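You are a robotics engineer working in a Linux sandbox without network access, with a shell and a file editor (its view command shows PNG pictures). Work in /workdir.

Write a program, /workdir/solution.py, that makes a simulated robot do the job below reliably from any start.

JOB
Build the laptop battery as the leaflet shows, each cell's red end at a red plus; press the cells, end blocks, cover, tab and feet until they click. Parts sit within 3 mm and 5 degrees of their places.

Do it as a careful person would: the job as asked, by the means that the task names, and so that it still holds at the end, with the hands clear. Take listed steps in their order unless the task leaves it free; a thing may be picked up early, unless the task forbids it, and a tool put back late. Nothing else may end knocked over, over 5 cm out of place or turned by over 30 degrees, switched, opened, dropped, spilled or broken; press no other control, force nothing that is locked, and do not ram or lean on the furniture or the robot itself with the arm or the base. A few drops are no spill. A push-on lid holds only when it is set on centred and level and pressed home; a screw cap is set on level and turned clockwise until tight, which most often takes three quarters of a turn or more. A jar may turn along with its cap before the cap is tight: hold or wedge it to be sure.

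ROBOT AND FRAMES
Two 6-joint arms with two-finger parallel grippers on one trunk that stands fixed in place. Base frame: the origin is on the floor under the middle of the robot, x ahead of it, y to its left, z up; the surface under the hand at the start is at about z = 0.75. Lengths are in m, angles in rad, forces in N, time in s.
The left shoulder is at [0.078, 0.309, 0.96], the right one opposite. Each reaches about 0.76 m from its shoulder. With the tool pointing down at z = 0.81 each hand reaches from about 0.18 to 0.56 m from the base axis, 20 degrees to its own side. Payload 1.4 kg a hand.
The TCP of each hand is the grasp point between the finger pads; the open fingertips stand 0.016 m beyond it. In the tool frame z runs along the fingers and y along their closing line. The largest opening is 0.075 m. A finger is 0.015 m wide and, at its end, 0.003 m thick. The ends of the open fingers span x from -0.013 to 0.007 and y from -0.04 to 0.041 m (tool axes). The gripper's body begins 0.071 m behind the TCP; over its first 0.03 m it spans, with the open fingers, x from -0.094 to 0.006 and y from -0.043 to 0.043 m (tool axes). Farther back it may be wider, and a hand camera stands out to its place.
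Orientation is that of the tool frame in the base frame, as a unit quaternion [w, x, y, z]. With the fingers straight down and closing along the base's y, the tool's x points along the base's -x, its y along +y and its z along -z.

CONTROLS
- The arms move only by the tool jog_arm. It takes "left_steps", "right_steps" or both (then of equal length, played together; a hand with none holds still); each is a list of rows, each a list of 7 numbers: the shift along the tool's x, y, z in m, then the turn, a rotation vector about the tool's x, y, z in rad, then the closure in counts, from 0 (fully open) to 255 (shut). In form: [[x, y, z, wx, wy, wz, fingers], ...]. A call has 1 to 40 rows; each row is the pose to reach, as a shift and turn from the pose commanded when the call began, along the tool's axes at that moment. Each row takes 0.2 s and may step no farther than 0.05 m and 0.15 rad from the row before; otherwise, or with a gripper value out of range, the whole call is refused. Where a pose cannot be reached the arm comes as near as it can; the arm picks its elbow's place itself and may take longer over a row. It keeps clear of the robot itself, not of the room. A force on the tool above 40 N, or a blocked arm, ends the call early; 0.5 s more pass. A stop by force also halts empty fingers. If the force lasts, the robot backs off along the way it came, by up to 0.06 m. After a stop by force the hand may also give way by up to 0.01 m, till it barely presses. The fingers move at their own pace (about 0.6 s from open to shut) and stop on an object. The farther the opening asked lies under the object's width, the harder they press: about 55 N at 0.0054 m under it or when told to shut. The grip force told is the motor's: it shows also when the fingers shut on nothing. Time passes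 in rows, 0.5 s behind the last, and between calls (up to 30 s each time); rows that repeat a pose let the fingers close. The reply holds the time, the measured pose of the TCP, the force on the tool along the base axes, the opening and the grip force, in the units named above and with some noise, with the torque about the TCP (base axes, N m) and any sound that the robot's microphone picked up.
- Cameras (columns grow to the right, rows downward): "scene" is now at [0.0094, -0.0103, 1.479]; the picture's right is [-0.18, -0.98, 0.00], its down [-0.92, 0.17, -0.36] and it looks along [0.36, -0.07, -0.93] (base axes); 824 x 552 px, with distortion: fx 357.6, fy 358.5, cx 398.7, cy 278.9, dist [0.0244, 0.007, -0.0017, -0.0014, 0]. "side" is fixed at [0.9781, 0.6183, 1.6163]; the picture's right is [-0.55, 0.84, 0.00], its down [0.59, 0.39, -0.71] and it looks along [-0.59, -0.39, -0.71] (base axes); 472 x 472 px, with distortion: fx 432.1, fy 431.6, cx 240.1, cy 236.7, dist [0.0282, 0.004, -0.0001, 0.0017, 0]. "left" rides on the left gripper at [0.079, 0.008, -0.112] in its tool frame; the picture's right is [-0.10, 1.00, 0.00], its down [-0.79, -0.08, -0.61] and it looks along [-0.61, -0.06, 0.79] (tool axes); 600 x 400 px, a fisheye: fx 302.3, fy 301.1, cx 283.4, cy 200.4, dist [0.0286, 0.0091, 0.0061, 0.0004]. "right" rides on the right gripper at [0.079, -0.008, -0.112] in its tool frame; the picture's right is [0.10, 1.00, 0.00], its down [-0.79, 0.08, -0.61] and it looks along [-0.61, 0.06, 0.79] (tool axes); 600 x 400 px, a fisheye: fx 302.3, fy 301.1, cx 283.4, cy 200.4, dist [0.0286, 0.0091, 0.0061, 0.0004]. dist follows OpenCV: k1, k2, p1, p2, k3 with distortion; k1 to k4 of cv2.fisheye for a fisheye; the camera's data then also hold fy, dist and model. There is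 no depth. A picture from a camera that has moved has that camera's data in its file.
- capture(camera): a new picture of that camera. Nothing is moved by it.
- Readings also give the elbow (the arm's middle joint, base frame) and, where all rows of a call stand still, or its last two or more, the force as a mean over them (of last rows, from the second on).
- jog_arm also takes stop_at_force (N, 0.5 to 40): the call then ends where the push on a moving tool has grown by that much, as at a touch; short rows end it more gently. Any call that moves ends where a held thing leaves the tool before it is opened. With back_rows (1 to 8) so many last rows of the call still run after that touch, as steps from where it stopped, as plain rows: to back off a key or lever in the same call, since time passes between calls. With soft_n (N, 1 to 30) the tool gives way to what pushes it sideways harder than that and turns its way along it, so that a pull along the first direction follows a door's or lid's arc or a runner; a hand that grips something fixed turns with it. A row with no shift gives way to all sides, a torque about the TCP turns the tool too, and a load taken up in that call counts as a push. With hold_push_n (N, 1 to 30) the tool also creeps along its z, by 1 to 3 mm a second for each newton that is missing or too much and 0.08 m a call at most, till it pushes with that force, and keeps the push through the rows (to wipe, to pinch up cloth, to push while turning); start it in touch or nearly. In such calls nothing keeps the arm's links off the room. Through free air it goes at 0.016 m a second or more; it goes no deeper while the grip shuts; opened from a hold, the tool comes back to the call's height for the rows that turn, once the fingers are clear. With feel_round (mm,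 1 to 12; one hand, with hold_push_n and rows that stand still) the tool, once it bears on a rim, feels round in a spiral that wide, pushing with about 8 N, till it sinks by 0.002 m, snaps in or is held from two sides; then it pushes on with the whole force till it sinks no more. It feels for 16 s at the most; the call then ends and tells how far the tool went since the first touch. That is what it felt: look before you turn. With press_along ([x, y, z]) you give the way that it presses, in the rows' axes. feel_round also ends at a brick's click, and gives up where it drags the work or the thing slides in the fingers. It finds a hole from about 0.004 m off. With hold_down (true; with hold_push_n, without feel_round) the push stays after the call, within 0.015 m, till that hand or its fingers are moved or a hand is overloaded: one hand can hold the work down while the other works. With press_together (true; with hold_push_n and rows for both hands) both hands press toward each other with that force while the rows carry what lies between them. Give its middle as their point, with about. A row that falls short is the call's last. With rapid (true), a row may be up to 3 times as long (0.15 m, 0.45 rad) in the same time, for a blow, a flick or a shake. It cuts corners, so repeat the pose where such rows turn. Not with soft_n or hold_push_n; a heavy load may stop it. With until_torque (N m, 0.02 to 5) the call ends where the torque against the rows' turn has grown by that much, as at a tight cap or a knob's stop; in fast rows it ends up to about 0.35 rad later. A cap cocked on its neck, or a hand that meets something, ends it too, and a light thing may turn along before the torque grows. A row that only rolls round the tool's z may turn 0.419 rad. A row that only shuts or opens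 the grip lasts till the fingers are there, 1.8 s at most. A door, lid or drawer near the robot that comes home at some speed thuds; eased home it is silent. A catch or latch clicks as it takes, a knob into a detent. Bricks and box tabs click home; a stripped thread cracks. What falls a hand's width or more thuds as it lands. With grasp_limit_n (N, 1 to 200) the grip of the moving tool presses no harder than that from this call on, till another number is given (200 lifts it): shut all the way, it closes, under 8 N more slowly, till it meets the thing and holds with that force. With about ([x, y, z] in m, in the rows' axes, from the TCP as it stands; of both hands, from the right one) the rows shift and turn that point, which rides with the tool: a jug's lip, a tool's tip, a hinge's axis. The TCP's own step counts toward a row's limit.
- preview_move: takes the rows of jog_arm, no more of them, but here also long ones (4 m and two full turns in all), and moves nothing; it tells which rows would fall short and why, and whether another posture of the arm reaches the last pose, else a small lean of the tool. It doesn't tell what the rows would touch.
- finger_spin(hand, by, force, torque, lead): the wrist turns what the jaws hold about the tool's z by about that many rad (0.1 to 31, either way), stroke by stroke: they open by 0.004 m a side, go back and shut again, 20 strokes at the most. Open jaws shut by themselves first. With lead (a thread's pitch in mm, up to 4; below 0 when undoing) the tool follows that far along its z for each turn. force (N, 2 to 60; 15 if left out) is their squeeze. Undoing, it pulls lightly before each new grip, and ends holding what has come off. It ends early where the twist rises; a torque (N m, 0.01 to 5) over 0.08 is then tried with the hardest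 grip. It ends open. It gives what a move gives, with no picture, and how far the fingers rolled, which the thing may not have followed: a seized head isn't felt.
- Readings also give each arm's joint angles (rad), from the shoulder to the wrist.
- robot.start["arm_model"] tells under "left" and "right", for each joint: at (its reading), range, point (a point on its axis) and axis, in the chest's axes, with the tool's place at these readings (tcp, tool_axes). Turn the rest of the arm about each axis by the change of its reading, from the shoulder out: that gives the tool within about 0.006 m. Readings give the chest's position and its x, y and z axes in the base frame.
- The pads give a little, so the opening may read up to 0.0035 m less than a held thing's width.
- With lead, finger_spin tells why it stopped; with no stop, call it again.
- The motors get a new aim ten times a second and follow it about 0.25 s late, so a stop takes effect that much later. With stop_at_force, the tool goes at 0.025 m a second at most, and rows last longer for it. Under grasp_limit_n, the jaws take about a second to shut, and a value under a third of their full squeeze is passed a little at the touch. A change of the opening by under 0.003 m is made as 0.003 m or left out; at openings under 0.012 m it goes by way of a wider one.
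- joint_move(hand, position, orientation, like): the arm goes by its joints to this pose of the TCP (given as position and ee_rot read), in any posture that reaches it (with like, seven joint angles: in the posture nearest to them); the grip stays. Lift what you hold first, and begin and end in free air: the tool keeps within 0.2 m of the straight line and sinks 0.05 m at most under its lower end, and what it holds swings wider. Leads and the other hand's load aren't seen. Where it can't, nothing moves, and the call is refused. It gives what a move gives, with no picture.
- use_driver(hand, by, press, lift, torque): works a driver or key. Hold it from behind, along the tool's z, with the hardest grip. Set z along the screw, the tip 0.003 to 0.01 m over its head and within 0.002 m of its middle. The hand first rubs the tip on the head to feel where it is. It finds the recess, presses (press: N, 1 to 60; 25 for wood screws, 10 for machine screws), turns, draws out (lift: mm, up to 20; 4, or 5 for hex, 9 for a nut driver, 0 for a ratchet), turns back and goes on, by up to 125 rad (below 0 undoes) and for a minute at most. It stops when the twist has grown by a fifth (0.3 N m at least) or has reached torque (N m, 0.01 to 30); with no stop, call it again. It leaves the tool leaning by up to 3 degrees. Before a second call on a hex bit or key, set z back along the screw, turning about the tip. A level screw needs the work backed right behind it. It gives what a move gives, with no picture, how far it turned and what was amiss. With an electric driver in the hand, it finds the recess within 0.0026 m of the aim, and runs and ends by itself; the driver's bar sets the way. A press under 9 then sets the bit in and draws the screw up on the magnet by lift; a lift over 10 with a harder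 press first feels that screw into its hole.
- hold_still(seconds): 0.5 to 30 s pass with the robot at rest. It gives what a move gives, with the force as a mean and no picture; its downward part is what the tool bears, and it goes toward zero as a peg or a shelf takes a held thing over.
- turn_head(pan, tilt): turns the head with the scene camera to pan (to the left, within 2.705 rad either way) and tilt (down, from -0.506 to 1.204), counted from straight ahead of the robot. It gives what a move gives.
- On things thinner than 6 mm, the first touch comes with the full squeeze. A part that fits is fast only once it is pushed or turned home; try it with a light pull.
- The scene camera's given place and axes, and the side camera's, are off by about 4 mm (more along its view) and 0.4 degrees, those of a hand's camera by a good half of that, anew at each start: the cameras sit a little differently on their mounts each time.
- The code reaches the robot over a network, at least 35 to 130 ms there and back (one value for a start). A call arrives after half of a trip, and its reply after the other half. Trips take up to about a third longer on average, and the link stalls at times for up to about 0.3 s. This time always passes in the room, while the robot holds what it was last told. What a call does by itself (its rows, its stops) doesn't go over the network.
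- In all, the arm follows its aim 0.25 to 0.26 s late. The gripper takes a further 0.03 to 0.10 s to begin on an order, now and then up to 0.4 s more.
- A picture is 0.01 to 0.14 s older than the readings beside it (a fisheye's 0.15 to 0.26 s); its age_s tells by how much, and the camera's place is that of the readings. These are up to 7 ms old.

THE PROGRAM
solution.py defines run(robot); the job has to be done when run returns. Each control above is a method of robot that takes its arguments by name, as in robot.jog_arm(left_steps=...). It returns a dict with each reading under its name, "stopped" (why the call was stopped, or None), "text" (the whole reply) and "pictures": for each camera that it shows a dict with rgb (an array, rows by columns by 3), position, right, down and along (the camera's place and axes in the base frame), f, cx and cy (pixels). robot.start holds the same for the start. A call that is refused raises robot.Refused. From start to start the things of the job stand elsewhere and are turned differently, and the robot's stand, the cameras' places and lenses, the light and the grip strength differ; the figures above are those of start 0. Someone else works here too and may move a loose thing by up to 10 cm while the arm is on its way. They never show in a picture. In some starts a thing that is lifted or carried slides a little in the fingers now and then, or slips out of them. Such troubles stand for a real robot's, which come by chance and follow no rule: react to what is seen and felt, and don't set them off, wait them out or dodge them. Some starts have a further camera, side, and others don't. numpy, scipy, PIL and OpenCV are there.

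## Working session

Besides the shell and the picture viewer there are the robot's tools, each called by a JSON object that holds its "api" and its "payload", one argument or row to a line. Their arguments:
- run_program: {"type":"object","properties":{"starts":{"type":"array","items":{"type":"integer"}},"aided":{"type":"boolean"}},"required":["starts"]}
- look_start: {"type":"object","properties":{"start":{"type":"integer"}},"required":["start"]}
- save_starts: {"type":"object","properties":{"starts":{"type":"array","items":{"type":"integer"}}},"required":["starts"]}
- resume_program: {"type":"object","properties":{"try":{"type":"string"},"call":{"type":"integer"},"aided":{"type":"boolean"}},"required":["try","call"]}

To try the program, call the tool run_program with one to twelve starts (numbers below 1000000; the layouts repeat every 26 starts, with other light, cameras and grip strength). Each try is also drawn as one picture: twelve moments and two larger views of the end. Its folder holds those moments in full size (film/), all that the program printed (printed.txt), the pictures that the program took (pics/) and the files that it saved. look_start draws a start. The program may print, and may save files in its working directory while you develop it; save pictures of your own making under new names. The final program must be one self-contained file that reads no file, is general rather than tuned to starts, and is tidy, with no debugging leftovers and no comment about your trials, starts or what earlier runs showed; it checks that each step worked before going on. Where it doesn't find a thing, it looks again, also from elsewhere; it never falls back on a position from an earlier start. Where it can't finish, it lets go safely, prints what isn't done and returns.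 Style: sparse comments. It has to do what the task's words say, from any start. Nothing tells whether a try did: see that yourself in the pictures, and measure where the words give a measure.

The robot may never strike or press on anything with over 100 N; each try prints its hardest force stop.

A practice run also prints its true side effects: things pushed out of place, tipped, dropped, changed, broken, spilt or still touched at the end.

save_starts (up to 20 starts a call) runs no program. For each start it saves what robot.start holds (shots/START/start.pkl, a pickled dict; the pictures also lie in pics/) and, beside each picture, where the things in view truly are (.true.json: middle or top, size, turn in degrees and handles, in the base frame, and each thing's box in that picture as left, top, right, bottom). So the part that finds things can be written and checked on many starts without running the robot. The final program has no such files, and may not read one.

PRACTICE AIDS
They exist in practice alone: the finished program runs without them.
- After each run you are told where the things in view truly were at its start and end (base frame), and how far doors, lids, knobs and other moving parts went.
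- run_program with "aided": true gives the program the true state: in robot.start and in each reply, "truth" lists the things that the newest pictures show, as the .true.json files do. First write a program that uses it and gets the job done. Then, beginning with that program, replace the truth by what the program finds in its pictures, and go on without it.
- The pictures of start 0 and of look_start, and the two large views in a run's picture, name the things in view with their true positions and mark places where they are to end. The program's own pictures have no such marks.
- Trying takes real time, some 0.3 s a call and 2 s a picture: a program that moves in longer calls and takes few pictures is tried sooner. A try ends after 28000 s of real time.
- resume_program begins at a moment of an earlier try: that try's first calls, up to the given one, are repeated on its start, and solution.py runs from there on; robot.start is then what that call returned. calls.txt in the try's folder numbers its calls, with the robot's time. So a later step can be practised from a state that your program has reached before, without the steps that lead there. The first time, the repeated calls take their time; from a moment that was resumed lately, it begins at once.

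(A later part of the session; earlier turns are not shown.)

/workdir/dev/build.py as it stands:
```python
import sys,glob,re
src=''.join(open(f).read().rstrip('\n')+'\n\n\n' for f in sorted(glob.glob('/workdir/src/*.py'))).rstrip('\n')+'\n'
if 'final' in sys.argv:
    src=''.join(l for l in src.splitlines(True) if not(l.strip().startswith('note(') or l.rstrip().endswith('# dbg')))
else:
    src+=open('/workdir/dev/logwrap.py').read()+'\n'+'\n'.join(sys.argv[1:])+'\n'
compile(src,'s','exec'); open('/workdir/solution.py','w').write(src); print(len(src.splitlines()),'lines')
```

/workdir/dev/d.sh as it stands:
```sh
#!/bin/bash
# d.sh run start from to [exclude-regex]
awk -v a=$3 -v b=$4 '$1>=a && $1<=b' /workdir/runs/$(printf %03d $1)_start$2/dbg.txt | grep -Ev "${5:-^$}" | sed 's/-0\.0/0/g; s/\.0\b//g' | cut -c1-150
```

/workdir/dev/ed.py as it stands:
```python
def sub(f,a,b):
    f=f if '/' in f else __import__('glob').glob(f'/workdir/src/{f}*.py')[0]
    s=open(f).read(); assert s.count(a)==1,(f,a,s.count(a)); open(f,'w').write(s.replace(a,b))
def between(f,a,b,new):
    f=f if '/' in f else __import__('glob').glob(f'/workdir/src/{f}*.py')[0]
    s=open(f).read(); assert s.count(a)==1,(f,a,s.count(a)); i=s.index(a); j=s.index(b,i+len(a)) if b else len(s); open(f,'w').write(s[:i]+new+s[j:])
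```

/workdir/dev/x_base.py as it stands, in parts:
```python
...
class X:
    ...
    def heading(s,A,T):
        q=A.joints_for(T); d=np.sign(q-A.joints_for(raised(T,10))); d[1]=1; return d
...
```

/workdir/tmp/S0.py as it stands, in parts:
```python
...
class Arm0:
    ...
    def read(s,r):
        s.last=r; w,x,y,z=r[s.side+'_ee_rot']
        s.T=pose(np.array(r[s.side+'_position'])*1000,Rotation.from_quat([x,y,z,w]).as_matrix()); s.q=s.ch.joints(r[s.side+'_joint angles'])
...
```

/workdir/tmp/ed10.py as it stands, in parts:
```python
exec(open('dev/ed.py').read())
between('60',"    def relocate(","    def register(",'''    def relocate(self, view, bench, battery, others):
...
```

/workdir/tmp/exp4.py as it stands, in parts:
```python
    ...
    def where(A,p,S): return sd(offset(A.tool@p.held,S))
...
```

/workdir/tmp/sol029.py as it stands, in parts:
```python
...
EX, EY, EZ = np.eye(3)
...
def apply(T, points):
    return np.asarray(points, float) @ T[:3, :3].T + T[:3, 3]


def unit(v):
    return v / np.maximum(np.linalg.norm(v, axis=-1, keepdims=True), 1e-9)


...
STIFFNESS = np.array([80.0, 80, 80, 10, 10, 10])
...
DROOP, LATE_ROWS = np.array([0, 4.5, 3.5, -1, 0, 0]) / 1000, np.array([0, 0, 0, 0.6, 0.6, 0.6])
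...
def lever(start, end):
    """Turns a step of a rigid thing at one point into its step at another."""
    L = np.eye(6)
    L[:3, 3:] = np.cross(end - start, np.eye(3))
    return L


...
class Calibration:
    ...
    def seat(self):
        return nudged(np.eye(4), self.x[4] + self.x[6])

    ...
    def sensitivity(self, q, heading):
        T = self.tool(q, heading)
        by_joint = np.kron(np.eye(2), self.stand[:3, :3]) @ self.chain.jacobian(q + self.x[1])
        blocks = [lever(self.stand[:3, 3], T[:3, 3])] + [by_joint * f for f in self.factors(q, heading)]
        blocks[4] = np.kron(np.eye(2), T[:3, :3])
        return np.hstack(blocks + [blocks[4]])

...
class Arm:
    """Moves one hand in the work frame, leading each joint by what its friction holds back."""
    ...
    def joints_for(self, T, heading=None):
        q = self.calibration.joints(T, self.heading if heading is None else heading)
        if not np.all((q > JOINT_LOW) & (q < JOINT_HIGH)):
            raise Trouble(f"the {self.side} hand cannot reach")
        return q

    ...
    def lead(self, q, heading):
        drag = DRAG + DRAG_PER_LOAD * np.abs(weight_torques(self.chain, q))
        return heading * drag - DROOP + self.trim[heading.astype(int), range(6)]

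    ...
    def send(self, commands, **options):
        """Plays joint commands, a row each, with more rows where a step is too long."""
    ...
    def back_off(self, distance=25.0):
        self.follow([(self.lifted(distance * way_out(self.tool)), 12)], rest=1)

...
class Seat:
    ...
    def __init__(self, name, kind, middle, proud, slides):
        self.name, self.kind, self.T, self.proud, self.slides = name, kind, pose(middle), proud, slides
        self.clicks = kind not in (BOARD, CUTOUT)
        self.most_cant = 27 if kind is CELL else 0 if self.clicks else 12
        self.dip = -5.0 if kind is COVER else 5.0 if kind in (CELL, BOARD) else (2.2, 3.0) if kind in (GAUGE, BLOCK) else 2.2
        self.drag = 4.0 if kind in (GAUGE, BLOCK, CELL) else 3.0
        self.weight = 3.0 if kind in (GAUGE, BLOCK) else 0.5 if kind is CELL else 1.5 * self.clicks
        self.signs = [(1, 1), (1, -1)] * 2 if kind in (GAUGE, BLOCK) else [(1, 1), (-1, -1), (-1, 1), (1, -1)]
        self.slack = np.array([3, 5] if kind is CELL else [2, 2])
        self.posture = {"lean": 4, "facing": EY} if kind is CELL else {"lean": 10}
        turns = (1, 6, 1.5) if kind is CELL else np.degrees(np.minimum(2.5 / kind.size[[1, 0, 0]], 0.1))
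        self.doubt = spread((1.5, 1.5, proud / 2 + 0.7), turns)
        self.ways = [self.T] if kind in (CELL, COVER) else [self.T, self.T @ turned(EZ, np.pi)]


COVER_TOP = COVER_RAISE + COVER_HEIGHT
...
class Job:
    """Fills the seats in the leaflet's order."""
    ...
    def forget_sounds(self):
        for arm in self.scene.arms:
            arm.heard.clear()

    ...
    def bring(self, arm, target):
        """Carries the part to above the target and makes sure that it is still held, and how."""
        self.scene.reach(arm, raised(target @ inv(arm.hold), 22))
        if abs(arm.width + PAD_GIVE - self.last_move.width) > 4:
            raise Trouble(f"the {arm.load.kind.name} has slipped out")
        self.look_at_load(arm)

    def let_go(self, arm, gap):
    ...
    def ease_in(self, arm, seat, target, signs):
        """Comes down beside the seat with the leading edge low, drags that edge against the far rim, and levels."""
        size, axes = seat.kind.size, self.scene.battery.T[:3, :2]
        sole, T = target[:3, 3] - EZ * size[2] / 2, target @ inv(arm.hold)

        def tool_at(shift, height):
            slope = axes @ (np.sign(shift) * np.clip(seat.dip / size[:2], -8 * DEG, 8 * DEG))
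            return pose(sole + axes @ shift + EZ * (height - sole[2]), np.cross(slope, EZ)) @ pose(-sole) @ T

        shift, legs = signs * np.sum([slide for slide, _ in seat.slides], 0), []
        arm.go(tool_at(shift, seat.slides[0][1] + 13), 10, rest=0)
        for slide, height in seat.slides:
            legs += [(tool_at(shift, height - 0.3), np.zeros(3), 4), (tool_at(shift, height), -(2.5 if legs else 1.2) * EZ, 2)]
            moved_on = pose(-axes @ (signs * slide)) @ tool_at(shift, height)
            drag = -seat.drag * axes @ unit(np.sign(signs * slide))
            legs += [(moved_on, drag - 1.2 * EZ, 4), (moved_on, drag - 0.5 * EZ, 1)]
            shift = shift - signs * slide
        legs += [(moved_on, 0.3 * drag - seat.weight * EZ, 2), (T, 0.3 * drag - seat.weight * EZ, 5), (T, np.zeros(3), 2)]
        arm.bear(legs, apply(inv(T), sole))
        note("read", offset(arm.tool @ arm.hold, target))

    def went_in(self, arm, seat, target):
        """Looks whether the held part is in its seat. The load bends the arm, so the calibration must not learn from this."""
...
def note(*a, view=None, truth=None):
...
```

```bash
cd /workdir && for s in 42 50; do dev/d.sh 30 $s 20 130 | grep -E "leg|eased|plan"; done
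```

```text
22 plan right 0.21 True take [207.9 -98.4 23.3 179.7 19.9 -9.2] leave [-112.5 0 29.9 180 20 0] 
36 plan right 0.22 True take [262.1 -92.7 23.3 179.9 20.1 -6.2] leave [-112.6 0.1 29.9 180 20 0] 
49   leg [0 0 0] aim [-113.9 3.5 19.1 5.8 -6.3 -0.4] got [-115.1 3.4 21.8 6 -6.4 -0.6] 
50   leg [0 0 -1.2] aim [-113.9 3.5 19.4 5.8 -6.3 -0.4] got [-114.9 3.3 21.6 6 -6.4 -0.6] 
51   leg [-4 0 -1.2] aim [-116.4 3.5 19.4 5.8 -6.3 -0.4] got [-120.2 0.7 18.7 5.7 -6 -0.2] 
52   leg [-4 0 -0.5] aim [-116.4 3.5 19.4 5.8 -6.3 -0.4] got [-120.2 1 18.9 5.7 -5.9 -0.2] 
53   leg [0 0 0] aim [-115.5 3.5 16.2 5.7 0 -0.1] got [-117.2 3.5 16.1 5.5 -0.4 0] 
54   leg [0 0 -2.5] aim [-115.5 3.5 16.5 5.7 0 -0.1] got [-116.5 3.3 15.6 5.5 -0.5 0.1] 
55   leg [0 -4 -1.2] aim [-115.6 -0.5 16.5 5.7 0 -0.1] got [-119.1 -1.3 15.9 5.5 0.1 0.5] 
56   leg [0 -4 -0.5] aim [-115.6 -0.5 16.5 5.7 0 -0.1] got [-119.2 -1.5 16.2 5.6 0.1 0.3] 
57   leg [0 -1.2 -3] aim [-115.6 -0.5 16.5 5.7 0 -0.1] got [-118.6 -0.3 15.6 5.7 0.1 0.2] 
58   leg [0 -1.2 -3] aim [-115.5 0.3 14 0 0 -0.1] got [-116.8 0.3 16.5 0.7 -0.3 0.2] 
59   leg [0 0 0] aim [-115.5 0.3 14 0 0 -0.1] got [-116.1 2.5 17.4 0.6 -0.1 -0.1] 
60 eased in [1 1] [0.1 2.5 3.2 0.8 0 0.1] [] [-115.6 2.8 17.2 0.8 0 0] TRUE [-116.2 1.7 17] y0 t1
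67   leg [0 0 0] aim [-114.2 -3 19.1 -5.8 -6.3 0.3] got [-110.3 -3.1 21.7 -6 -6.7 0.3] 
68   leg [0 0 -1.2] aim [-114.2 -3 19.4 -5.8 -6.3 0.3] got [-110.1 -3.1 21.6 -6.1 -6.7 0.3] 
69   leg [-4 0 -1.2] aim [-116.7 -3 19.4 -5.8 -6.3 0.3] got [-118.7 -2.5 20.2 -6 -5.9 0.3] 
70   leg [-4 0 -0.5] aim [-116.7 -3 19.4 -5.8 -6.3 0.3] got [-119 -2.6 20.4 -6 -5.9 0.3] 
71   leg [0 0 0] aim [-115.9 -3 16.2 -5.7 0 0] got [-114.8 -0.5 15.8 -6.3 0.1 -0.3] 
72   leg [0 0 -2.5] aim [-115.9 -3 16.5 -5.7 0 0] got [-114 0.1 15.3 -6.2 0 -0.4] 
73   leg [0 4 -1.2] aim [-115.9 1 16.5 -5.7 0 0] got [-112.6 4.6 15.5 -5.5 -0.3 -0.2] 
74   leg [0 4 -0.5] aim [-115.9 1 16.5 -5.7 0 0] got [-112.9 4.4 15.6 -5.5 -0.4 -0.2] 
75   leg [0 1.2 -3] aim [-115.9 1 16.5 -5.7 0 0] got [-113.7 3.2 15.3 -5.7 -0.3 -0.2] 
76   leg [0 1.2 -3] aim [-115.9 0.2 14 0 0 0] got [-114.5 2.2 14 -0.3 -0.3 -0.4] 
77   leg [0 0 0] aim [-115.9 0.2 14 0 0 0] got [-116.4 0.1 14.7 -0.5 -0.1 -0.3] 
78 eased in [1 -1] [0.3 -0.2 0.7 -0.4 0.3 -0.2] [] [-115.7 0.3 14.7 -0.4 0.3 -0.3] TRUE [-115.8 -0.2 15] y0 t1
89 plan right 0.01 True take [124.1 60.6 22.7 -180 4 -115.5] leave [115.4 0.3 29.2 180 4 -0.1] 
104   leg [0 0 0] aim [113.3 3.9 19.1 4.8 6.3 0.2] got [112.5 4.3 21.5 4.9 6.3 0.2] 
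105   leg [0 0 -1.2] aim [113.3 3.9 19.4 4.8 6.3 0.2] got [112 3.9 21.3 4.8 6.3 0.3] 
106   leg [4 0 -1.2] aim [115.8 3.9 19.4 4.8 6.3 0.2] got [115.2 4.1 21 4.6 6.1 0] 
107   leg [4 0 -0.5] aim [115.8 3.9 19.4 4.8 6.3 0.2] got [115.5 3.7 21.1 4.6 6.1 0] 
108   leg [0 0 0] aim [114.9 3.9 16.2 4.8 0 0] got [115.6 1.9 16.2 4.2 0 -0.1] 
109   leg [0 0 -2.5] aim [114.9 3.9 16.5 4.8 0 0] got [115 1.2 15.8 4.3 -0.2 0] 
110   leg [0 -4 -1.2] aim [114.9 -0.1 16.5 4.8 0 0] got [114.9 -3 15.2 3.9 -0.5 0] 
111   leg [0 -4 -0.5] aim [114.9 -0.1 16.5 4.8 0 0] got [115.1 -2.9 15.3 3.9 -0.6 0] 
112   leg [0 -1.2 -3] aim [114.9 -0.1 16.5 4.8 0 0] got [114.5 -1.4 15.3 4.3 -0.4 -0.1] 
113   leg [0 -1.2 -3] aim [114.9 0.5 14 0 0 0] got [116.3 -1.3 14.8 -0.2 -0.7 0] 
114   leg [0 0 0] aim [114.9 0.5 14 0 0 0] got [115.9 0 15.2 -0.1 -0.5 0.1] 
115 eased in [1 1] [0.5 -0.3 1.5 -0.1 -0.6 0.2] [] [115.9 0 15.5 -0.1 -0.6 0.1] TRUE [115 0.8 16] y0 t0
24 plan left 1.54 True take [125.1 -161.8 21.4 163.1 18.1 134.1] leave [-115.4 -4.7 32.6 180 32 -90] 
44   leg [0 0 0] aim [-113.8 3.3 19.1 5.8 -6.3 -0.4] got [-112.7 3.8 21.7 5.9 -6.4 -0.5] 
45   leg [0 0 -1.2] aim [-113.8 3.3 19.4 5.8 -6.3 -0.4] got [-112.5 3.7 21.7 5.8 -6.3 -0.7] 
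46   leg [-4 0 -1.2] aim [-116.3 3.4 19.4 5.8 -6.3 -0.4] got [-115.2 3.9 20.9 5.8 -6 -0.6] 
47   leg [-4 0 -0.5] aim [-116.3 3.4 19.4 5.8 -6.3 -0.4] got [-115.3 4.1 21.1 5.8 -6 -0.6] 
48   leg [0 0 0] aim [-115.5 3.3 16.2 5.7 0 -0.1] got [-114.4 2.9 16.2 5.6 0 -0.7] 
49   leg [0 0 -2.5] aim [-115.5 3.3 16.5 5.7 0 -0.1] got [-113.8 2.2 15.7 5.6 0.1 -0.6] 
50   leg [0 -4 -1.2] aim [-115.5 -0.7 16.5 5.7 0 -0.1] got [-111.6 0 15 6 0.2 -0.4] 
51   leg [0 -4 -0.5] aim [-115.5 -0.7 16.5 5.7 0 -0.1] got [-112 0.1 15.1 6.1 0.1 -0.4] 
52   leg [0 -1.2 -3] aim [-115.5 -0.7 16.5 5.7 0 -0.1] got [-112.8 0.8 15.2 6.2 0.2 -0.2] 
53   leg [0 -1.2 -3] aim [-115.5 0.1 14 0 0 -0.1] got [-114.4 -2.2 13.9 -0.1 0.5 -0.2] 
54   leg [0 0 0] aim [-115.5 0.1 14 0 0 -0.1] got [-115.6 -0.4 14.9 0.1 0.6 0] 
55 eased in [1 1] [0.1 -0.3 1.2 1 0.6 0.1] [] [-115.5 -0.3 15.2 1 0.6 0] TRUE [-116.3 -1 15] y-180 t1
70 plan right 0.01 True take [272.7 -49 22.6 179.9 4 -16] leave [115.5 -0.5 29.2 180 4 0] 
83   leg [0 0 0] aim [113.3 3 19.1 -4.8 -6.3 -179.8] got [113.1 2.7 21.3 -4.7 -6.3 -180] 
84   leg [0 0 -1.2] aim [113.3 3 19.4 -4.8 -6.3 -179.8] got [112.6 2.4 21.3 -4.7 -6.2 -179.9] 
85   leg [4 0 -1.2] aim [115.8 3 19.4 -4.8 -6.3 -179.8] got [119.8 1.9 19.1 -4.5 -5.6 179.8] 
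86   leg [4 0 -0.5] aim [115.8 3 19.4 -4.8 -6.3 -179.8] got [119.5 2 19.1 -4.5 -5.6 179.7] 
87   leg [0 0 0] aim [115 3 16.2 -4.8 0 180] got [114.5 2.2 15.7 -4.7 -0.2 179.9] 
88   leg [0 0 -2.5] aim [115 3 16.5 -4.8 0 180] got [113.7 1.2 15.4 -4.6 0.3 180] 
89   leg [0 -4 -1.2] aim [115 -1 16.5 -4.8 0 180] got [114.5 -1.7 15.2 -4.4 0.6 179.8] 
90   leg [0 -4 -0.5] aim [115 -1 16.5 -4.8 0 180] got [114.7 -1.5 15.2 -4.4 0.6 179.8] 
91   leg [0 -1.2 -3] aim [115 -1 16.5 -4.8 0 180] got [114.3 0 15.2 -4.7 0.5 179.8] 
92   leg [0 -1.2 -3] aim [115 -0.4 14 0 0 180] got [115.8 0.7 16.4 -0.4 0.8 179.9] 
93   leg [0 0 0] aim [115 -0.4 14 0 0 180] got [115.8 2.1 16.7 -0.6 0.6 180] 
94 eased in [1 1] [0 3.1 3 0.6 -0.8 0.3] [] [115.6 2.7 17 -0.6 0.8 -179.8] TRUE [114.8 3 17] y-180 t1
101   leg [0 0 0] aim [114.4 -4 19.1 4.8 -6.3 179.6] got [115.9 -2.3 20.9 4.6 -6.5 179.8] 
102   leg [0 0 -1.2] aim [114.4 -4 19.4 4.8 -6.3 179.6] got [115.6 -2.4 20.8 4.6 -6.4 179.8] 
103   leg [4 0 -1.2] aim [116.9 -4 19.4 4.8 -6.3 179.6] got [121.2 -3.4 17.5 5.1 -5.6 179.8] 
104   leg [4 0 -0.5] aim [116.9 -4 19.4 4.8 -6.3 179.6] got [121 -3.3 17.5 5.1 -5.6 179.7] 
105   leg [0 0 0] aim [116.1 -4 16.2 4.8 0 179.9] got [116.8 -3.3 16 5.2 -0.3 179.9] 
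106   leg [0 0 -2.5] aim [116.1 -4 16.5 4.8 0 179.9] got [116 -3.4 15.3 5 -0.1 179.9] 
107   leg [0 4 -1.2] aim [116.1 0 16.5 4.8 0 179.9] got [117.2 4.4 15.4 4.2 0 179.9] 
108   leg [0 4 -0.5] aim [116.1 0 16.5 4.8 0 179.9] got [117.4 4.4 15.4 4.2 0 180] 
109   leg [0 1.2 -3] aim [116.1 0 16.5 4.8 0 179.9] got [117.3 2.6 13.2 4.6 0 -180] 
110   leg [0 1.2 -3] aim [116.1 -0.6 14 0 0 179.9] got [116.7 1.3 12.8 0.3 0 -180] 
111   leg [0 0 0] aim [116.1 -0.6 14 0 0 179.9] got [115.7 0.9 13.1 0 0.1 179.8] 
112 eased in [1 -1] [0.3 0.8 -0.8 -0.1 0 -0.1] [] [116.2 0.7 13.2 0.1 0 179.9] TRUE [115.7 1 14] y-180 t1
```

```bash
cd /workdir; ls dev
```

```text
__pycache__
arm0.py
ba.py
base0.py
build.py
calls.py
cam.py
common.py
crop.py
cu.py
d.sh
ed.py
geo.py
hot.py
hp.py
logwrap.py
mont.py
rd.py
replay.py
s.sh
split.py
truth.py
x_base.py
```

```bash
cd /workdir && cat > dev/trial.py <<'EOF'
_old=Arm.bear
def _new(self, legs, point):
    commands, last, start = [], self.q, self.q
    for T, force, rows in legs:
        q = self.joints_for(T)
        torques = force @ lever(T[:3, 3], apply(T, point))[:3] @ self.calibration.sensitivity(q, self.heading)[:, 6:12] / 1000
        end = q + (1 / STIFFNESS + self.calibration.x[2]) * torques
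        self.heading = np.where(np.abs(end - start) > 0.002, np.sign(end - start), self.heading)
        if _V.get('sh',1): self.heading[1] = 1
        path = np.linspace(start, end, rows + 1)[1:] + self.lead(q, self.heading)
        commands += [*path[:-1] + (q - last) / rows * LATE_ROWS, path[-1]]
        last, start = q, end
    self.send(commands)
_V={}
Arm.bear=lambda self,legs,point:(_new if _V.get('new') else _old)(self,legs,point)
_insert=Job.insert
def _ins(self,arm,seat,target):
    global _V
    battery=self.scene.battery; self.forget_sounds()
    for name,V in _VARS.get(seat.kind.name,[]):
        s=copy.copy(seat); s.__dict__.update(V)
        self.bring(arm,battery.T@target)
        _V=V; self.signs=f"<{name}> [1 1]"
        try: self.ease_in(arm,s,battery.T@target,np.array(V.get('sg',(1,1))))
        except Trouble as e:
            _V={}; note('skip',name,e)
            if arm.in_step: continue
            raise
        _V={}; self.went_in(arm,seat,target)
        if self.clicked: return self.let_go(arm,9)
        arm.back_off(15)
    return _insert(self,arm,seat,target)
Job.insert=_ins
EOF
cat > tmp/ed1.py <<'EOF'
exec(open('dev/ed.py').read())
sub('90',"shift, legs = signs * np.sum([slide for slide, _ in seat.slides], 0), []","shift, legs, drag = signs * np.sum([slide for slide, _ in seat.slides], 0), [], np.zeros(3)")
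sub('90',"""            legs += [(tool_at(shift, height - 0.3), np.zeros(3), 4), (tool_at(shift, height), -(2.5 if legs else 1.2) * EZ, 2)]
""","""            kept = seat.keep * drag
            legs += [(tool_at(shift, height - 0.3), kept, 4), (tool_at(shift, height), kept - (seat.settle if legs else 1.2) * EZ, 2)]
""")
sub('90',"drag = -seat.drag * axes @ unit(np.sign(signs * slide))","drag = kept - seat.drag * axes @ unit(np.sign(signs * slide))")
sub('90',"legs += [(moved_on, drag - 1.2 * EZ, 4), (moved_on, drag - 0.5 * EZ, 1)]","legs += [(moved_on, drag - seat.light[0] * EZ, 4), (moved_on, drag - seat.light[1] * EZ, seat.light[2])]")
sub('70',"        self.signs = [","        self.keep, self.settle, self.light = 0.0, 2.5, (1.2, 0.5, 1)\n        self.signs = [")
EOF
python3 tmp/ed1.py
cat > tmp/vars.py <<'EOF'
_G=[('B',dict(new=1)),('C',dict(new=1,light=(0.6,-0.5,2))),('D',dict(new=1,sg=(1,-1))),('E',dict(new=0,drag=5.5,light=(0.6,-0.5,2))),('F',dict(new=1,sh=0))]
_S=[((0,3),COVER_TOP+0.9),((2.2,0),COVER_TOP+0.9)]
_F=[('B',dict(new=1)),('C',dict(new=1,slides=_S,keep=0.3,settle=1.2)),('D',dict(new=1,slides=_S,keep=0.3,settle=1.2,sg=(-1,-1))),('E',dict(new=1,slides=[((1.4,1.4),COVER_TOP+0.9)],light=(0.8,0,2)))]
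_VARS={'gauge':_G,'block':_G,'foot':_F,'tab':_F}
_ONLY=['gauge','contact','cover','left','right','tab']
EOF
python3 dev/build.py "$(cat dev/trial.py)" "$(cat tmp/vars.py)"
```

```text
2035 lines
```

{"api": "run_program", "payload": {
  "starts": [32,50,71,35,36,43],
  "aided": true
}}

```text
start 32: the program ran to its end; ended at 2164 s after 1084 calls; force stops 0; side effects: none; picture: runs/031_start32/film.png
truly, at the start (base frame, m): red protection board middle [0.65, -0.256, 0.769], turned -64.0 degrees; yellow thermal cutout middle [0.512, -0.189, 0.769], turned -125.0 degrees; green round cell middle [0.449, 0.261, 0.769], turned -85.0 degrees; green round cell middle [0.429, 0.151, 0.77], turned 24.0 degrees; green round cell middle [0.507, 0.266, 0.769], turned 95.0 degrees; green round cell middle [0.515, 0.171, 0.769], turned -85.0 degrees; green round cell middle [0.607, 0.339, 0.766], turned 159.0 degrees; green round cell middle [0.573, 0.176, 0.769], turned -85.0 degrees; blue contact block middle [0.469, -0.241, 0.767], turned -5.0 degrees; white charge gauge middle [0.492, -0.348, 0.763], turned -170.0 degrees; black battery cover middle [0.473, -0.016, 0.768], turned -85.0 degrees; orange release tab middle [0.452, -0.365, 0.755], turned 81.0 degrees; grey battery foot middle [0.588, -0.24, 0.765], turned -97.0 degrees; grey battery foot middle [0.458, -0.293, 0.765], turned -83.0 degrees; battery leaflet middle [0.52, 0.576, 0.883], turned -65.0 degrees; top key middle [0.659, 0.36, 0.774], slid to -0.0 (shut 0.0, open 0.002)
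truly, at the end (base frame, m): red protection board middle [0.648, -0.259, 0.769], turned -64.0 degrees; yellow thermal cutout middle [0.511, -0.191, 0.769], turned -125.0 degrees; green round cell middle [0.449, 0.259, 0.769], turned -85.0 degrees; green round cell middle [0.427, 0.149, 0.77], turned 24.0 degrees; green round cell middle [0.506, 0.264, 0.769], turned 95.0 degrees; green round cell middle [0.515, 0.168, 0.769], turned -85.0 degrees; green round cell middle [0.607, 0.339, 0.766], turned 159.0 degrees; green round cell middle [0.572, 0.173, 0.769], turned -85.0 degrees; blue contact block middle [0.473, -0.243, 0.767], turned -115.0 degrees; white charge gauge middle [0.56, 0.105, 0.773], turned 93.0 degrees; black battery cover middle [0.472, -0.018, 0.768], turned -85.0 degrees; orange release tab middle [0.452, -0.365, 0.755], turned 81.0 degrees; grey battery foot middle [0.587, -0.242, 0.765], turned -97.0 degrees; grey battery foot middle [0.457, -0.295, 0.765], turned -83.0 degrees; battery leaflet middle [0.52, 0.576, 0.883], turned -65.0 degrees
truly, parts that move: top key slides from 0 (shut) to 2 (open) mm: -0 at the start, -0 to -0 on the way, -0 at the end; brk key slides from 0 (shut) to 2 (open) mm: -0 at the start, -0 to -0 on the way, -0 at the end; f five key slides from 0 (shut) to 2 (open) mm: -0 at the start, -0 to -0 on the way, -0 at the end; f four key slides from 0 (shut) to 2 (open) mm: -0 at the start, -0 to -0 on the way, -0 at the end; louder button slides from 0 (shut) to 1 (open) mm: -0 at the start, -0 to -0 on the way, -0 at the end; quieter button slides from 0 (shut) to 1 (open) mm: -0 at the start, -0 to -0 on the way, -0 at the end; fan wheel turns from 0 (shut) to 360 (open) degrees: -0 at the start, -0 to -0 on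 the way, -0 at the end; f two key slides from 0 (shut) to 2 (open) mm: -0 at the start, -0 to -0 on the way, -0 at the end
Trouble: the contact block does not go in
Trouble: the contact block does not go in
Trouble: the contact block does not go in
Trouble: the contact block does not go in
Trouble: the contact block does not go in
Trouble: the contact block does not go in
Trouble: the contact block does not go in
Trouble: the contact block does not go in
Trouble: the contact block does not go in
Trouble: the contact block does not go in
Not done: contact block, cell 1, cell 2, cell 3, cell 4, cell 5, cell 6, board, cutout, cover, left foot, right foot, tab
calls 1084 sim s 2164 MB 174 real s 2727 cpu s 201

start 50: the program ran to its end; ended at 692 s after 362 calls; force stops 1, the hardest at 41 N; side effects: none; picture: runs/031_start50/film.png
truly, at the start (base frame, m): red protection board middle [0.513, -0.213, 0.769], turned -90.0 degrees; yellow thermal cutout middle [0.363, -0.408, 0.759], turned -141.0 degrees; green round cell middle [0.355, 0.234, 0.769], turned -89.0 degrees; green round cell middle [0.357, 0.138, 0.769], turned 91.0 degrees; green round cell middle [0.413, 0.235, 0.769], turned 91.0 degrees; green round cell middle [0.415, 0.139, 0.769], turned -89.0 degrees; green round cell middle [0.507, 0.227, 0.769], turned -105.0 degrees; green round cell middle [0.473, 0.141, 0.769], turned -89.0 degrees; blue contact block middle [0.415, -0.315, 0.767], turned 75.0 degrees; white charge gauge middle [0.304, -0.173, 0.763], turned -39.0 degrees; black battery cover middle [0.361, -0.044, 0.768], turned -89.0 degrees; orange release tab middle [0.339, -0.262, 0.765], turned 145.0 degrees; grey battery foot middle [0.598, -0.406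, 0.755], turned 127.0 degrees; grey battery foot middle [0.536, -0.033, 0.761], turned -92.0 degrees; battery mat board middle [0.419, -0.043, 0.758], turned -89.0 degrees; grey battery shell middle [0.459, -0.042, 0.768], turned -89.0 degrees
truly, at the end (base frame, m): red protection board middle [0.513, -0.213, 0.769], turned -90.0 degrees; yellow thermal cutout middle [0.363, -0.408, 0.759], turned -141.0 degrees; green round cell middle [0.355, 0.234, 0.769], turned -89.0 degrees; green round cell middle [0.357, 0.138, 0.769], turned 91.0 degrees; green round cell middle [0.413, 0.236, 0.769], turned 91.0 degrees; green round cell middle [0.415, 0.14, 0.769], turned -89.0 degrees; green round cell middle [0.507, 0.227, 0.769], turned -105.0 degrees; green round cell middle [0.473, 0.141, 0.769], turned -89.0 degrees; blue contact block middle [0.462, -0.157, 0.773], turned 92.0 degrees; white charge gauge middle [0.457, 0.074, 0.773], turned 91.0 degrees; black battery cover middle [0.459, -0.041, 0.779], turned -89.0 degrees; orange release tab middle [0.472, -0.041, 0.79], turned 92.0 degrees; grey battery foot middle [0.458, 0.041, 0.79], turned -88.0 degrees; grey battery foot middle [0.461, -0.123, 0.79], turned -89.0 degrees; battery leaflet middle [0.447, 0.543, 0.883], turned -69.0 degrees; top key middle [0.571, 0.319, 0.774], slid to -0.0 (shut 0.0, open 0.002)
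truly, parts that move: top key slides from 0 (shut) to 2 (open) mm: -0 at the start, -0 to -0 on the way, -0 at the end; pgup key slides from 0 (shut) to 2 (open) mm: -0 at the start, -0 to -0 on the way, -0 at the end; power button slides from 0 (shut) to 1 (open) mm: -0 at the start, -0 to -0 on the way, -0 at the end; f five key slides from 0 (shut) to 2 (open) mm: -0 at the start, -0 to -0 on the way, -0 at the end; louder button slides from 0 (shut) to 1 (open) mm: -0 at the start, -0 to -0 on the way, -0 at the end; quieter button slides from 0 (shut) to 1 (open) mm: -0 at the start, -0 to -0 on the way, -0 at the end; f one key slides from 0 (shut) to 2 (open) mm: -0 at the start, -0 to -0 on the way, -0 at the end; f two key slides from 0 (shut) to 2 (open) mm: -0 at the start, -0 to -0 on the way, -0 at the end
Trouble: the right foot is not seated
The battery is built.
calls 362 sim s 692 MB 165 real s 864 cpu s 63

start 71: the program ran to its end; ended at 871 s after 456 calls; force stops 0; side effects: none; picture: runs/031_start71/film.png
truly, at the start (base frame, m): red protection board middle [0.429, -0.423, 0.768], turned -89.0 degrees; yellow thermal cutout middle [0.511, -0.279, 0.769], turned -169.0 degrees; green round cell middle [0.53, 0.163, 0.771], turned 61.0 degrees; green round cell middle [0.52, 0.082, 0.769], turned 84.0 degrees; green round cell middle [0.588, 0.171, 0.769], turned 84.0 degrees; green round cell middle [0.578, 0.076, 0.769], turned -96.0 degrees; green round cell middle [0.638, 0.181, 0.771], turned -133.0 degrees; green round cell middle [0.636, 0.07, 0.769], turned -96.0 degrees; blue contact block middle [0.587, -0.445, 0.757], turned -110.0 degrees; white charge gauge middle [0.484, -0.442, 0.757], turned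 -119.0 degrees; black battery cover middle [0.502, -0.1, 0.768], turned -96.0 degrees; orange release tab middle [0.42, -0.188, 0.755], turned -128.0 degrees; grey battery foot middle [0.531, -0.386, 0.765], turned 109.0 degrees; grey battery foot middle [0.661, -0.207, 0.763], turned 126.0 degrees; battery leaflet middle [0.657, 0.47, 0.883], turned -76.0 degrees; battery mat board middle [0.56, -0.105, 0.758], turned -96.0 degrees
truly, at the end (base frame, m): red protection board middle [0.429, -0.425, 0.768], turned -89.0 degrees; yellow thermal cutout middle [0.512, -0.279, 0.769], turned -169.0 degrees; green round cell middle [0.531, 0.162, 0.771], turned 61.0 degrees; green round cell middle [0.521, 0.082, 0.769], turned 84.0 degrees; green round cell middle [0.589, 0.171, 0.769], turned 84.0 degrees; green round cell middle [0.578, 0.076, 0.769], turned -96.0 degrees; green round cell middle [0.638, 0.181, 0.771], turned -133.0 degrees; green round cell middle [0.636, 0.07, 0.769], turned -96.0 degrees; blue contact block middle [0.589, -0.224, 0.773], turned -96.0 degrees; white charge gauge middle [0.612, 0.006, 0.773], turned -96.0 degrees; black battery cover middle [0.601, -0.109, 0.779], turned -96.0 degrees; orange release tab middle [0.614, -0.11, 0.79], turned -95.0 degrees; grey battery foot middle [0.609, -0.027, 0.79], turned 84.0 degrees; grey battery foot middle [0.593, -0.191, 0.79], turned 84.0 degrees
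truly, parts that move: power button slides from 0 (shut) to 1 (open) mm: -0 at the start, -0 to -0 on the way, -0 at the end; f five key slides from 0 (shut) to 2 (open) mm: -0 at the start, -0 to -0 on the way, -0 at the end; louder button slides from 0 (shut) to 1 (open) mm: -0 at the start, -0 to -0 on the way, -0 at the end; quieter button slides from 0 (shut) to 1 (open) mm: -0 at the start, -0 to -0 on the way, -0 at the end; fan wheel turns from 0 (shut) to 360 (open) degrees: -0 at the start, -0 to -0 on the way, -0 at the end; f two key slides from 0 (shut) to 2 (open) mm: -0 at the start, -0 to -0 on the way, -0 at the end; f one key slides from 0 (shut) to 2 (open) mm: -0 at the start, -0 to -0 on the way, -0 at the end; front left heat sink screw turns from 0 (shut) to 2320 (open) degrees: 0 at the start, 0 to 0 on the way, 0 at the end
Trouble: something is in the way of the right hand
Trouble: the foot is not under the fingers
Trouble: the grasp of the foot failed
Trouble: the foot is not under the fingers
The battery is built.
calls 456 sim s 871 MB 195 real s 1042 cpu s 113

start 35: the program ran to its end; ended at 684 s after 363 calls; force stops 0; side effects: none; picture: runs/031_start35/film.png
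truly, at the start (base frame, m): red protection board middle [0.377, -0.221, 0.759], turned -84.0 degrees; yellow thermal cutout middle [0.476, -0.419, 0.754], turned 168.0 degrees; green round cell middle [0.45, 0.195, 0.769], turned -90.0 degrees; green round cell middle [0.449, 0.099, 0.769], turned 90.0 degrees; green round cell middle [0.508, 0.194, 0.769], turned 90.0 degrees; green round cell middle [0.507, 0.098, 0.769], turned -90.0 degrees; green round cell middle [0.566, 0.194, 0.769], turned -90.0 degrees; green round cell middle [0.583, 0.152, 0.769], turned 4.0 degrees; blue contact block middle [0.496, -0.318, 0.767], turned -12.0 degrees; white charge gauge middle [0.499, -0.465, 0.757], turned -88.0 degrees; black battery cover middle [0.448, -0.083, 0.768], turned -90.0 degrees; orange release tab middle [0.393, -0.363, 0.762], turned 135.0 degrees; grey battery foot middle [0.624, -0.359, 0.755], turned 3.0 degrees; grey battery foot middle [0.617, -0.177, 0.762], turned -99.0 degrees; battery leaflet middle [0.55, 0.501, 0.883], turned -70.0 degrees; battery mat board middle [0.506, -0.084, 0.758], turned -90.0 degrees
truly, at the end (base frame, m): red protection board middle [0.377, -0.221, 0.759], turned -84.0 degrees; yellow thermal cutout middle [0.476, -0.419, 0.754], turned 168.0 degrees; green round cell middle [0.45, 0.195, 0.769], turned -90.0 degrees; green round cell middle [0.449, 0.099, 0.769], turned 90.0 degrees; green round cell middle [0.508, 0.195, 0.769], turned 90.0 degrees; green round cell middle [0.507, 0.099, 0.769], turned -90.0 degrees; green round cell middle [0.566, 0.194, 0.769], turned -90.0 degrees; green round cell middle [0.584, 0.153, 0.769], turned 4.0 degrees; blue contact block middle [0.545, -0.199, 0.773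], turned -91.0 degrees; white charge gauge middle [0.547, 0.032, 0.773], turned -91.0 degrees; black battery cover middle [0.546, -0.083, 0.779], turned -90.0 degrees; orange release tab middle [0.559, -0.084, 0.79], turned 90.0 degrees; grey battery foot middle [0.546, -0.001, 0.79], turned 89.0 degrees; grey battery foot middle [0.545, -0.165, 0.79], turned -90.0 degrees; battery leaflet middle [0.55, 0.501, 0.883], turned -70.0 degrees
truly, parts that move: top key slides from 0 (shut) to 2 (open) mm: -0 at the start, -0 to -0 on the way, -0 at the end; f five key slides from 0 (shut) to 2 (open) mm: -0 at the start, -0 to -0 on the way, -0 at the end; f four key slides from 0 (shut) to 2 (open) mm: -0 at the start, -0 to -0 on the way, -0 at the end; louder button slides from 0 (shut) to 1 (open) mm: -0 at the start, -0 to -0 on the way, -0 at the end; quieter button slides from 0 (shut) to 1 (open) mm: -0 at the start, -0 to -0 on the way, -0 at the end; fan wheel turns from 0 (shut) to 360 (open) degrees: -0 at the start, -0 to -0 on the way, -0 at the end; f one key slides from 0 (shut) to 2 (open) mm: -0 at the start, -0 to -0 on the way, -0 at the end; f two key slides from 0 (shut) to 2 (open) mm: -0 at the start, -0 to -0 on the way, -0 at the end
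The battery is built.
calls 363 sim s 684 MB 186 real s 844 cpu s 63

start 36: the program ran to its end; ended at 2751 s after 1304 calls; force stops 0; side effects: none; picture: runs/031_start36/film.png
truly, at the start (base frame, m): red protection board middle [0.358, -0.353, 0.759], turned -30.0 degrees; yellow thermal cutout middle [0.308, -0.054, 0.759], turned 115.0 degrees; green round cell middle [0.36, 0.277, 0.769], turned -87.0 degrees; green round cell middle [0.366, 0.182, 0.769], turned 93.0 degrees; green round cell middle [0.418, 0.28, 0.769], turned 93.0 degrees; green round cell middle [0.423, 0.184, 0.769], turned -87.0 degrees; green round cell middle [0.504, 0.301, 0.77], turned -130.0 degrees; green round cell middle [0.481, 0.187, 0.769], turned -87.0 degrees; blue contact block middle [0.464, -0.348, 0.757], turned -108.0 degrees; white charge gauge middle [0.487, -0.25, 0.767], turned 135.0 degrees; black battery cover middle [0.374, 0.0, 0.768], turned -87.0 degrees; orange release tab middle [0.304, 0.007, 0.755], turned 105.0 degrees; grey battery foot middle [0.563, -0.139, 0.755], turned 103.0 degrees; grey battery foot middle [0.49, -0.161, 0.765], turned -72.0 degrees; battery mat board middle [0.432, 0.003, 0.758], turned -87.0 degrees; grey battery shell middle [0.472, 0.004, 0.768], turned -87.0 degrees
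truly, at the end (base frame, m): red protection board middle [0.358, -0.353, 0.759], turned -30.0 degrees; yellow thermal cutout middle [0.308, -0.054, 0.759], turned 115.0 degrees; green round cell middle [0.36, 0.277, 0.769], turned -87.0 degrees; green round cell middle [0.366, 0.182, 0.769], turned 93.0 degrees; green round cell middle [0.418, 0.28, 0.769], turned 93.0 degrees; green round cell middle [0.423, 0.184, 0.769], turned -87.0 degrees; green round cell middle [0.504, 0.3, 0.77], turned -131.0 degrees; green round cell middle [0.481, 0.187, 0.769], turned -87.0 degrees; blue contact block middle [0.477, -0.111, 0.773], turned -87.0 degrees; white charge gauge middle [0.466, 0.12, 0.773], turned 93.0 degrees; black battery cover middle [0.472, 0.005, 0.779], turned -87.0 degrees; orange release tab middle [0.304, 0.007, 0.755], turned 105.0 degrees; grey battery foot middle [0.468, 0.087, 0.79], turned 92.0 degrees; grey battery foot middle [0.475, -0.078, 0.79], turned -87.0 degrees; battery leaflet middle [0.443, 0.589, 0.883], turned -67.0 degrees; top key middle [0.574, 0.368, 0.774], slid to -0.0 (shut 0.0, open 0.002)
truly, parts that move: top key slides from 0 (shut) to 2 (open) mm: -0 at the start, -0 to -0 on the way, -0 at the end; prt key slides from 0 (shut) to 2 (open) mm: -0 at the start, -0 to -0 on the way, -0 at the end; power button slides from 0 (shut) to 1 (open) mm: -0 at the start, -0 to -0 on the way, -0 at the end; f five key slides from 0 (shut) to 2 (open) mm: -0 at the start, -0 to -0 on the way, -0 at the end; louder button slides from 0 (shut) to 1 (open) mm: -0 at the start, -0 to -0 on the way, -0 at the end; quieter button slides from 0 (shut) to 1 (open) mm: -0 at the start, -0 to -0 on the way, -0 at the end; ins key slides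 from 0 (shut) to 2 (open) mm: -0 at the start, -0 to -0 on the way, -0 at the end; fan wheel turns from 0 (shut) to 360 (open) degrees: -0 at the start, -0 to -0 on the way, -0 at the end
Trouble: the left foot is not seated
Trouble: the right foot is not seated
Trouble: the foot is not where it seemed to be
Trouble: no foot is to be seen
Trouble: no foot is to be seen
Trouble: the foot is not where it seemed to be
Trouble: no foot is to be seen
Trouble: the foot is not where it seemed to be
Trouble: no foot is to be seen
Trouble: the foot is not where it seemed to be
Trouble: no foot is to be seen
Not done: right foot, tab
calls 1304 sim s 2751 MB 204 real s 2844 cpu s 717

start 43: the program ran to its end; ended at 728 s after 379 calls; force stops 0; side effects: none; picture: runs/031_start43/film.png
truly, at the start (base frame, m): red protection board middle [0.486, -0.247, 0.769], turned 15.0 degrees; yellow thermal cutout middle [0.532, -0.038, 0.769], turned -142.0 degrees; green round cell middle [0.362, 0.286, 0.769], turned -87.0 degrees; green round cell middle [0.367, 0.191, 0.769], turned 93.0 degrees; green round cell middle [0.42, 0.289, 0.769], turned 93.0 degrees; green round cell middle [0.424, 0.193, 0.769], turned -87.0 degrees; green round cell middle [0.504, 0.295, 0.769], turned 108.0 degrees; green round cell middle [0.482, 0.196, 0.769], turned -87.0 degrees; blue contact block middle [0.369, -0.219, 0.767], turned 28.0 degrees; white charge gauge middle [0.561, -0.157, 0.762], turned 13.0 degrees; black battery cover middle [0.376, 0.009, 0.768], turned -87.0 degrees; orange release tab middle [0.352, -0.343, 0.755], turned -24.0 degrees; grey battery foot middle [0.471, -0.347, 0.755], turned 53.0 degrees; grey battery foot middle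 [0.421, -0.35, 0.755], turned -91.0 degrees; battery leaflet middle [0.445, 0.598, 0.883], turned -67.0 degrees; battery mat board middle [0.434, 0.012, 0.758], turned -87.0 degrees
truly, at the end (base frame, m): red protection board middle [0.486, -0.247, 0.769], turned 15.0 degrees; yellow thermal cutout middle [0.532, -0.038, 0.769], turned -142.0 degrees; green round cell middle [0.362, 0.287, 0.769], turned -87.0 degrees; green round cell middle [0.366, 0.191, 0.769], turned 93.0 degrees; green round cell middle [0.42, 0.289, 0.769], turned 93.0 degrees; green round cell middle [0.424, 0.193, 0.769], turned -87.0 degrees; green round cell middle [0.506, 0.296, 0.769], turned 108.0 degrees; green round cell middle [0.482, 0.196, 0.769], turned -87.0 degrees; blue contact block middle [0.479, -0.101, 0.773], turned 93.0 degrees; white charge gauge middle [0.468, 0.13, 0.773], turned -85.0 degrees; black battery cover middle [0.473, 0.014, 0.779], turned -87.0 degrees; orange release tab middle [0.486, 0.015, 0.79], turned -87.0 degrees; grey battery foot middle [0.477, -0.068, 0.79], turned 92.0 degrees; grey battery foot middle [0.469, 0.096, 0.79], turned -88.0 degrees; battery leaflet middle [0.445, 0.598, 0.883], turned -67.0 degrees; top key middle [0.575, 0.377, 0.774], slid to -0.0 (shut 0.0, open 0.002)
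truly, parts that move: top key slides from 0 (shut) to 2 (open) mm: -0 at the start, -0 to -0 on the way, -0 at the end; prt key slides from 0 (shut) to 2 (open) mm: -0 at the start, -0 to -0 on the way, -0 at the end; f five key slides from 0 (shut) to 2 (open) mm: -0 at the start, -0 to -0 on the way, -0 at the end; louder button slides from 0 (shut) to 1 (open) mm: -0 at the start, -0 to -0 on the way, -0 at the end; quieter button slides from 0 (shut) to 1 (open) mm: -0 at the start, -0 to -0 on the way, -0 at the end; front left heat sink screw turns from 0 (shut) to 2320 (open) degrees: 0 at the start, 0 to 0 on the way, 0 at the end; front right heat sink screw turns from 0 (shut) to 2320 (open) degrees: 0 at the start, 0 to 0 on the way, 0 at the end; f two key slides from 0 (shut) to 2 (open) mm: -0 at the start, -0 to -0 on the way, -0 at the end
The battery is built.
calls 379 sim s 728 MB 175 real s 850 cpu s 63
```

```bash
cd /workdir && cp solution.py tmp/sol031.py; cat > dev/tr.py <<'EOF'
"""tr.py RUN : outcomes of the variant trials (true x,y,z of the held part; * = in)"""
import re,glob,sys
num=lambda s:[float(x) for x in re.findall(r'-?\d+\.?\d*',s)]
S={'gauge':(-115.45,0,15.1),'conta':(115.45,0,15.1),'left ':(-82.3,0,31.1),'right':(82.3,0,31.1),'tab':(0,13.1,31.1)}
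for f in sorted(glob.glob(f'runs/{sys.argv[1]}_start*/dbg.txt')):
    seat='';o='';n=0
    for l in open(f):
        if '=====' in l: seat=l.split('=====')[1].strip()[:5]; n=0
        if ' plan ' in l and 'True' in l and seat in S:
            lv=num(l.split('leave')[1]); n+=1
            if n<4: o+=f"\n{f[14:-8]} {seat} {l.split()[2][0]} L{lv[4]:.0f} y{lv[5]:.0f}"
        if ' eased in' in l and seat in S and n<4:
            g=re.findall(r'\[([^\]]*)\]',l); t=num(g[-1]); v=re.findall('<(.*)>',l); d=[t[j]-S[seat][j] for j in range(3)]
            ok=d[2]<0.3 and max(abs(d[0]),abs(d[1]))<2.1
            o+=f" | {v[0] if v else 'o'}"+('*' if ok else f" {d[0]:.1f} {d[1]:.1f} {d[2]:.0f}")
    print(o[1:])
EOF
python3 dev/tr.py 031
```

```text
32 gauge l L44 y180 | B* | C* | D* | E* | F* | o -1.5 0.3 2 | o*
32 conta r L28 y-90 | B* | C 0.8 3.0 2 | D -0.4 2.1 -1 | E* | F* | o 1.0 5.0 3 | o 0.8 3.0 3 | o 0.8 3.0 3 | o 0.8 3.0 3
32 conta r L28 y-90 | B 0.0 6.1 2 | C 0.8 4.0 2 | D* | E -0.2 4.1 3 | F* | o 0.8 4.0 3 | o 0.8 4.0 3 | o 0.8 4.0 3 | o 0.8 3.0 3
32 conta r L28 y-90 | B* | C 0.8 3.0 3 | D* | E 1.1 8.0 4 | F 1.0 7.0 6 | o 1.1 8.0 4 | o 1.1 8.0 4 | o 1.1 8.0 4 | o 1.1 8.0 4
35 gauge r L40 y-90 | B* | C -0.5 4.0 2 | D* | E* | F* | o*
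35 conta r L0 y180 | B 0.5 2.0 2 | C* | D* | E 0.5 1.0 2 | F 0.5 1.0 3 | o 0.5 3.0 2 | o*
35 left  r L44 y-0 | B* | C* | D -3.7 1.0 2 | E* | o*
35 right r L16 y-90 | B -0.3 0.0 1 | C* | D -0.3 0.0 1 | E* | o*
35 tab r L-28 y180 | B* | C* | D* | E* | o*
36 gauge r L44 y-90 | B 0.5 2.1 -0 | C -0.3 4.1 2 | E* | F -0.5 1.1 2 | o -0.5 3.1 2 | o*
36 conta r L8 y-0 | B* | C* | D* | E* | F* | o -0.2 1.0 2 | o*
36 left  r L36 y-90 | B* | C* | D* | E -1.5 3.4 1 | o -0.6 2.4 1
36 left  r L44 y-90 | B -10.2 10.9 13 | C -8.1 11.8 13 | D 2.9 11.2 10 | E* | o*
36 right r L16 y-90 | B 1.2 4.7 2 | C* | D* | E* | o 1.0 2.7 2 | o*
43 gauge l L28 y180 | B -0.3 4.1 3 | C 0.5 4.1 2 | D* | E -0.5 3.1 2 | F 0.5 1.1 1 | o -0.3 5.1 2 | o*
43 conta r L8 y-0 | B* | C* | D* | E 1.0 3.0 2 | F* | o 2.0 1.9 2 | o*
43 left  r L36 y-90 | B* | C* | D* | E* | o*
43 right r L12 y-90 | B* | C* | D* | E* | o*
43 tab r L24 y-90 | B* | C* | D* | E* | o*
50 gauge l L32 y-90 | B -0.8 4.0 2 | C* | D* | E* | F* | o*
50 conta r L4 y0 | B* | C* | D* | E* | F -0.7 2.0 2 | o*
50 left  r L32 y-0 | B 0.0 3.4 2 | C* | D* | E* | o*
50 right r L44 y-90 | B -3.5 4.6 2 | C* | D* | E* | o -2.5 4.6 2 | o -1.5 2.6 2
50 tab r L16 y-90 | B* | C* | D* | E* | o*
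71 gauge r L44 y-90 | B* | C* | E* | F -1.0 5.1 8 | o -0.6 3.1 3 | o*
71 conta r L24 y-90
71 conta r L24 y-90 | B 0.5 5.4 3 | C 0.5 4.4 3 | D -0.2 2.3 1 | E 0.8 1.4 1 | F 1.3 6.5 6 | o 0.8 2.4 3 | o 0.8 2.4 3 | o 0.8 2.4 3 | o 1.0 0.4 1
71 left  r L44 y-90 | B* | C* | D -0.4 0.6 2 | E* | o*
71 right r L24 y-90 | B -1.2 1.7 1 | C* | D* | E* | o*
71 tab r L36 y-90 | B* | C* | D -4.1 4.8 3 | E* | o*
```

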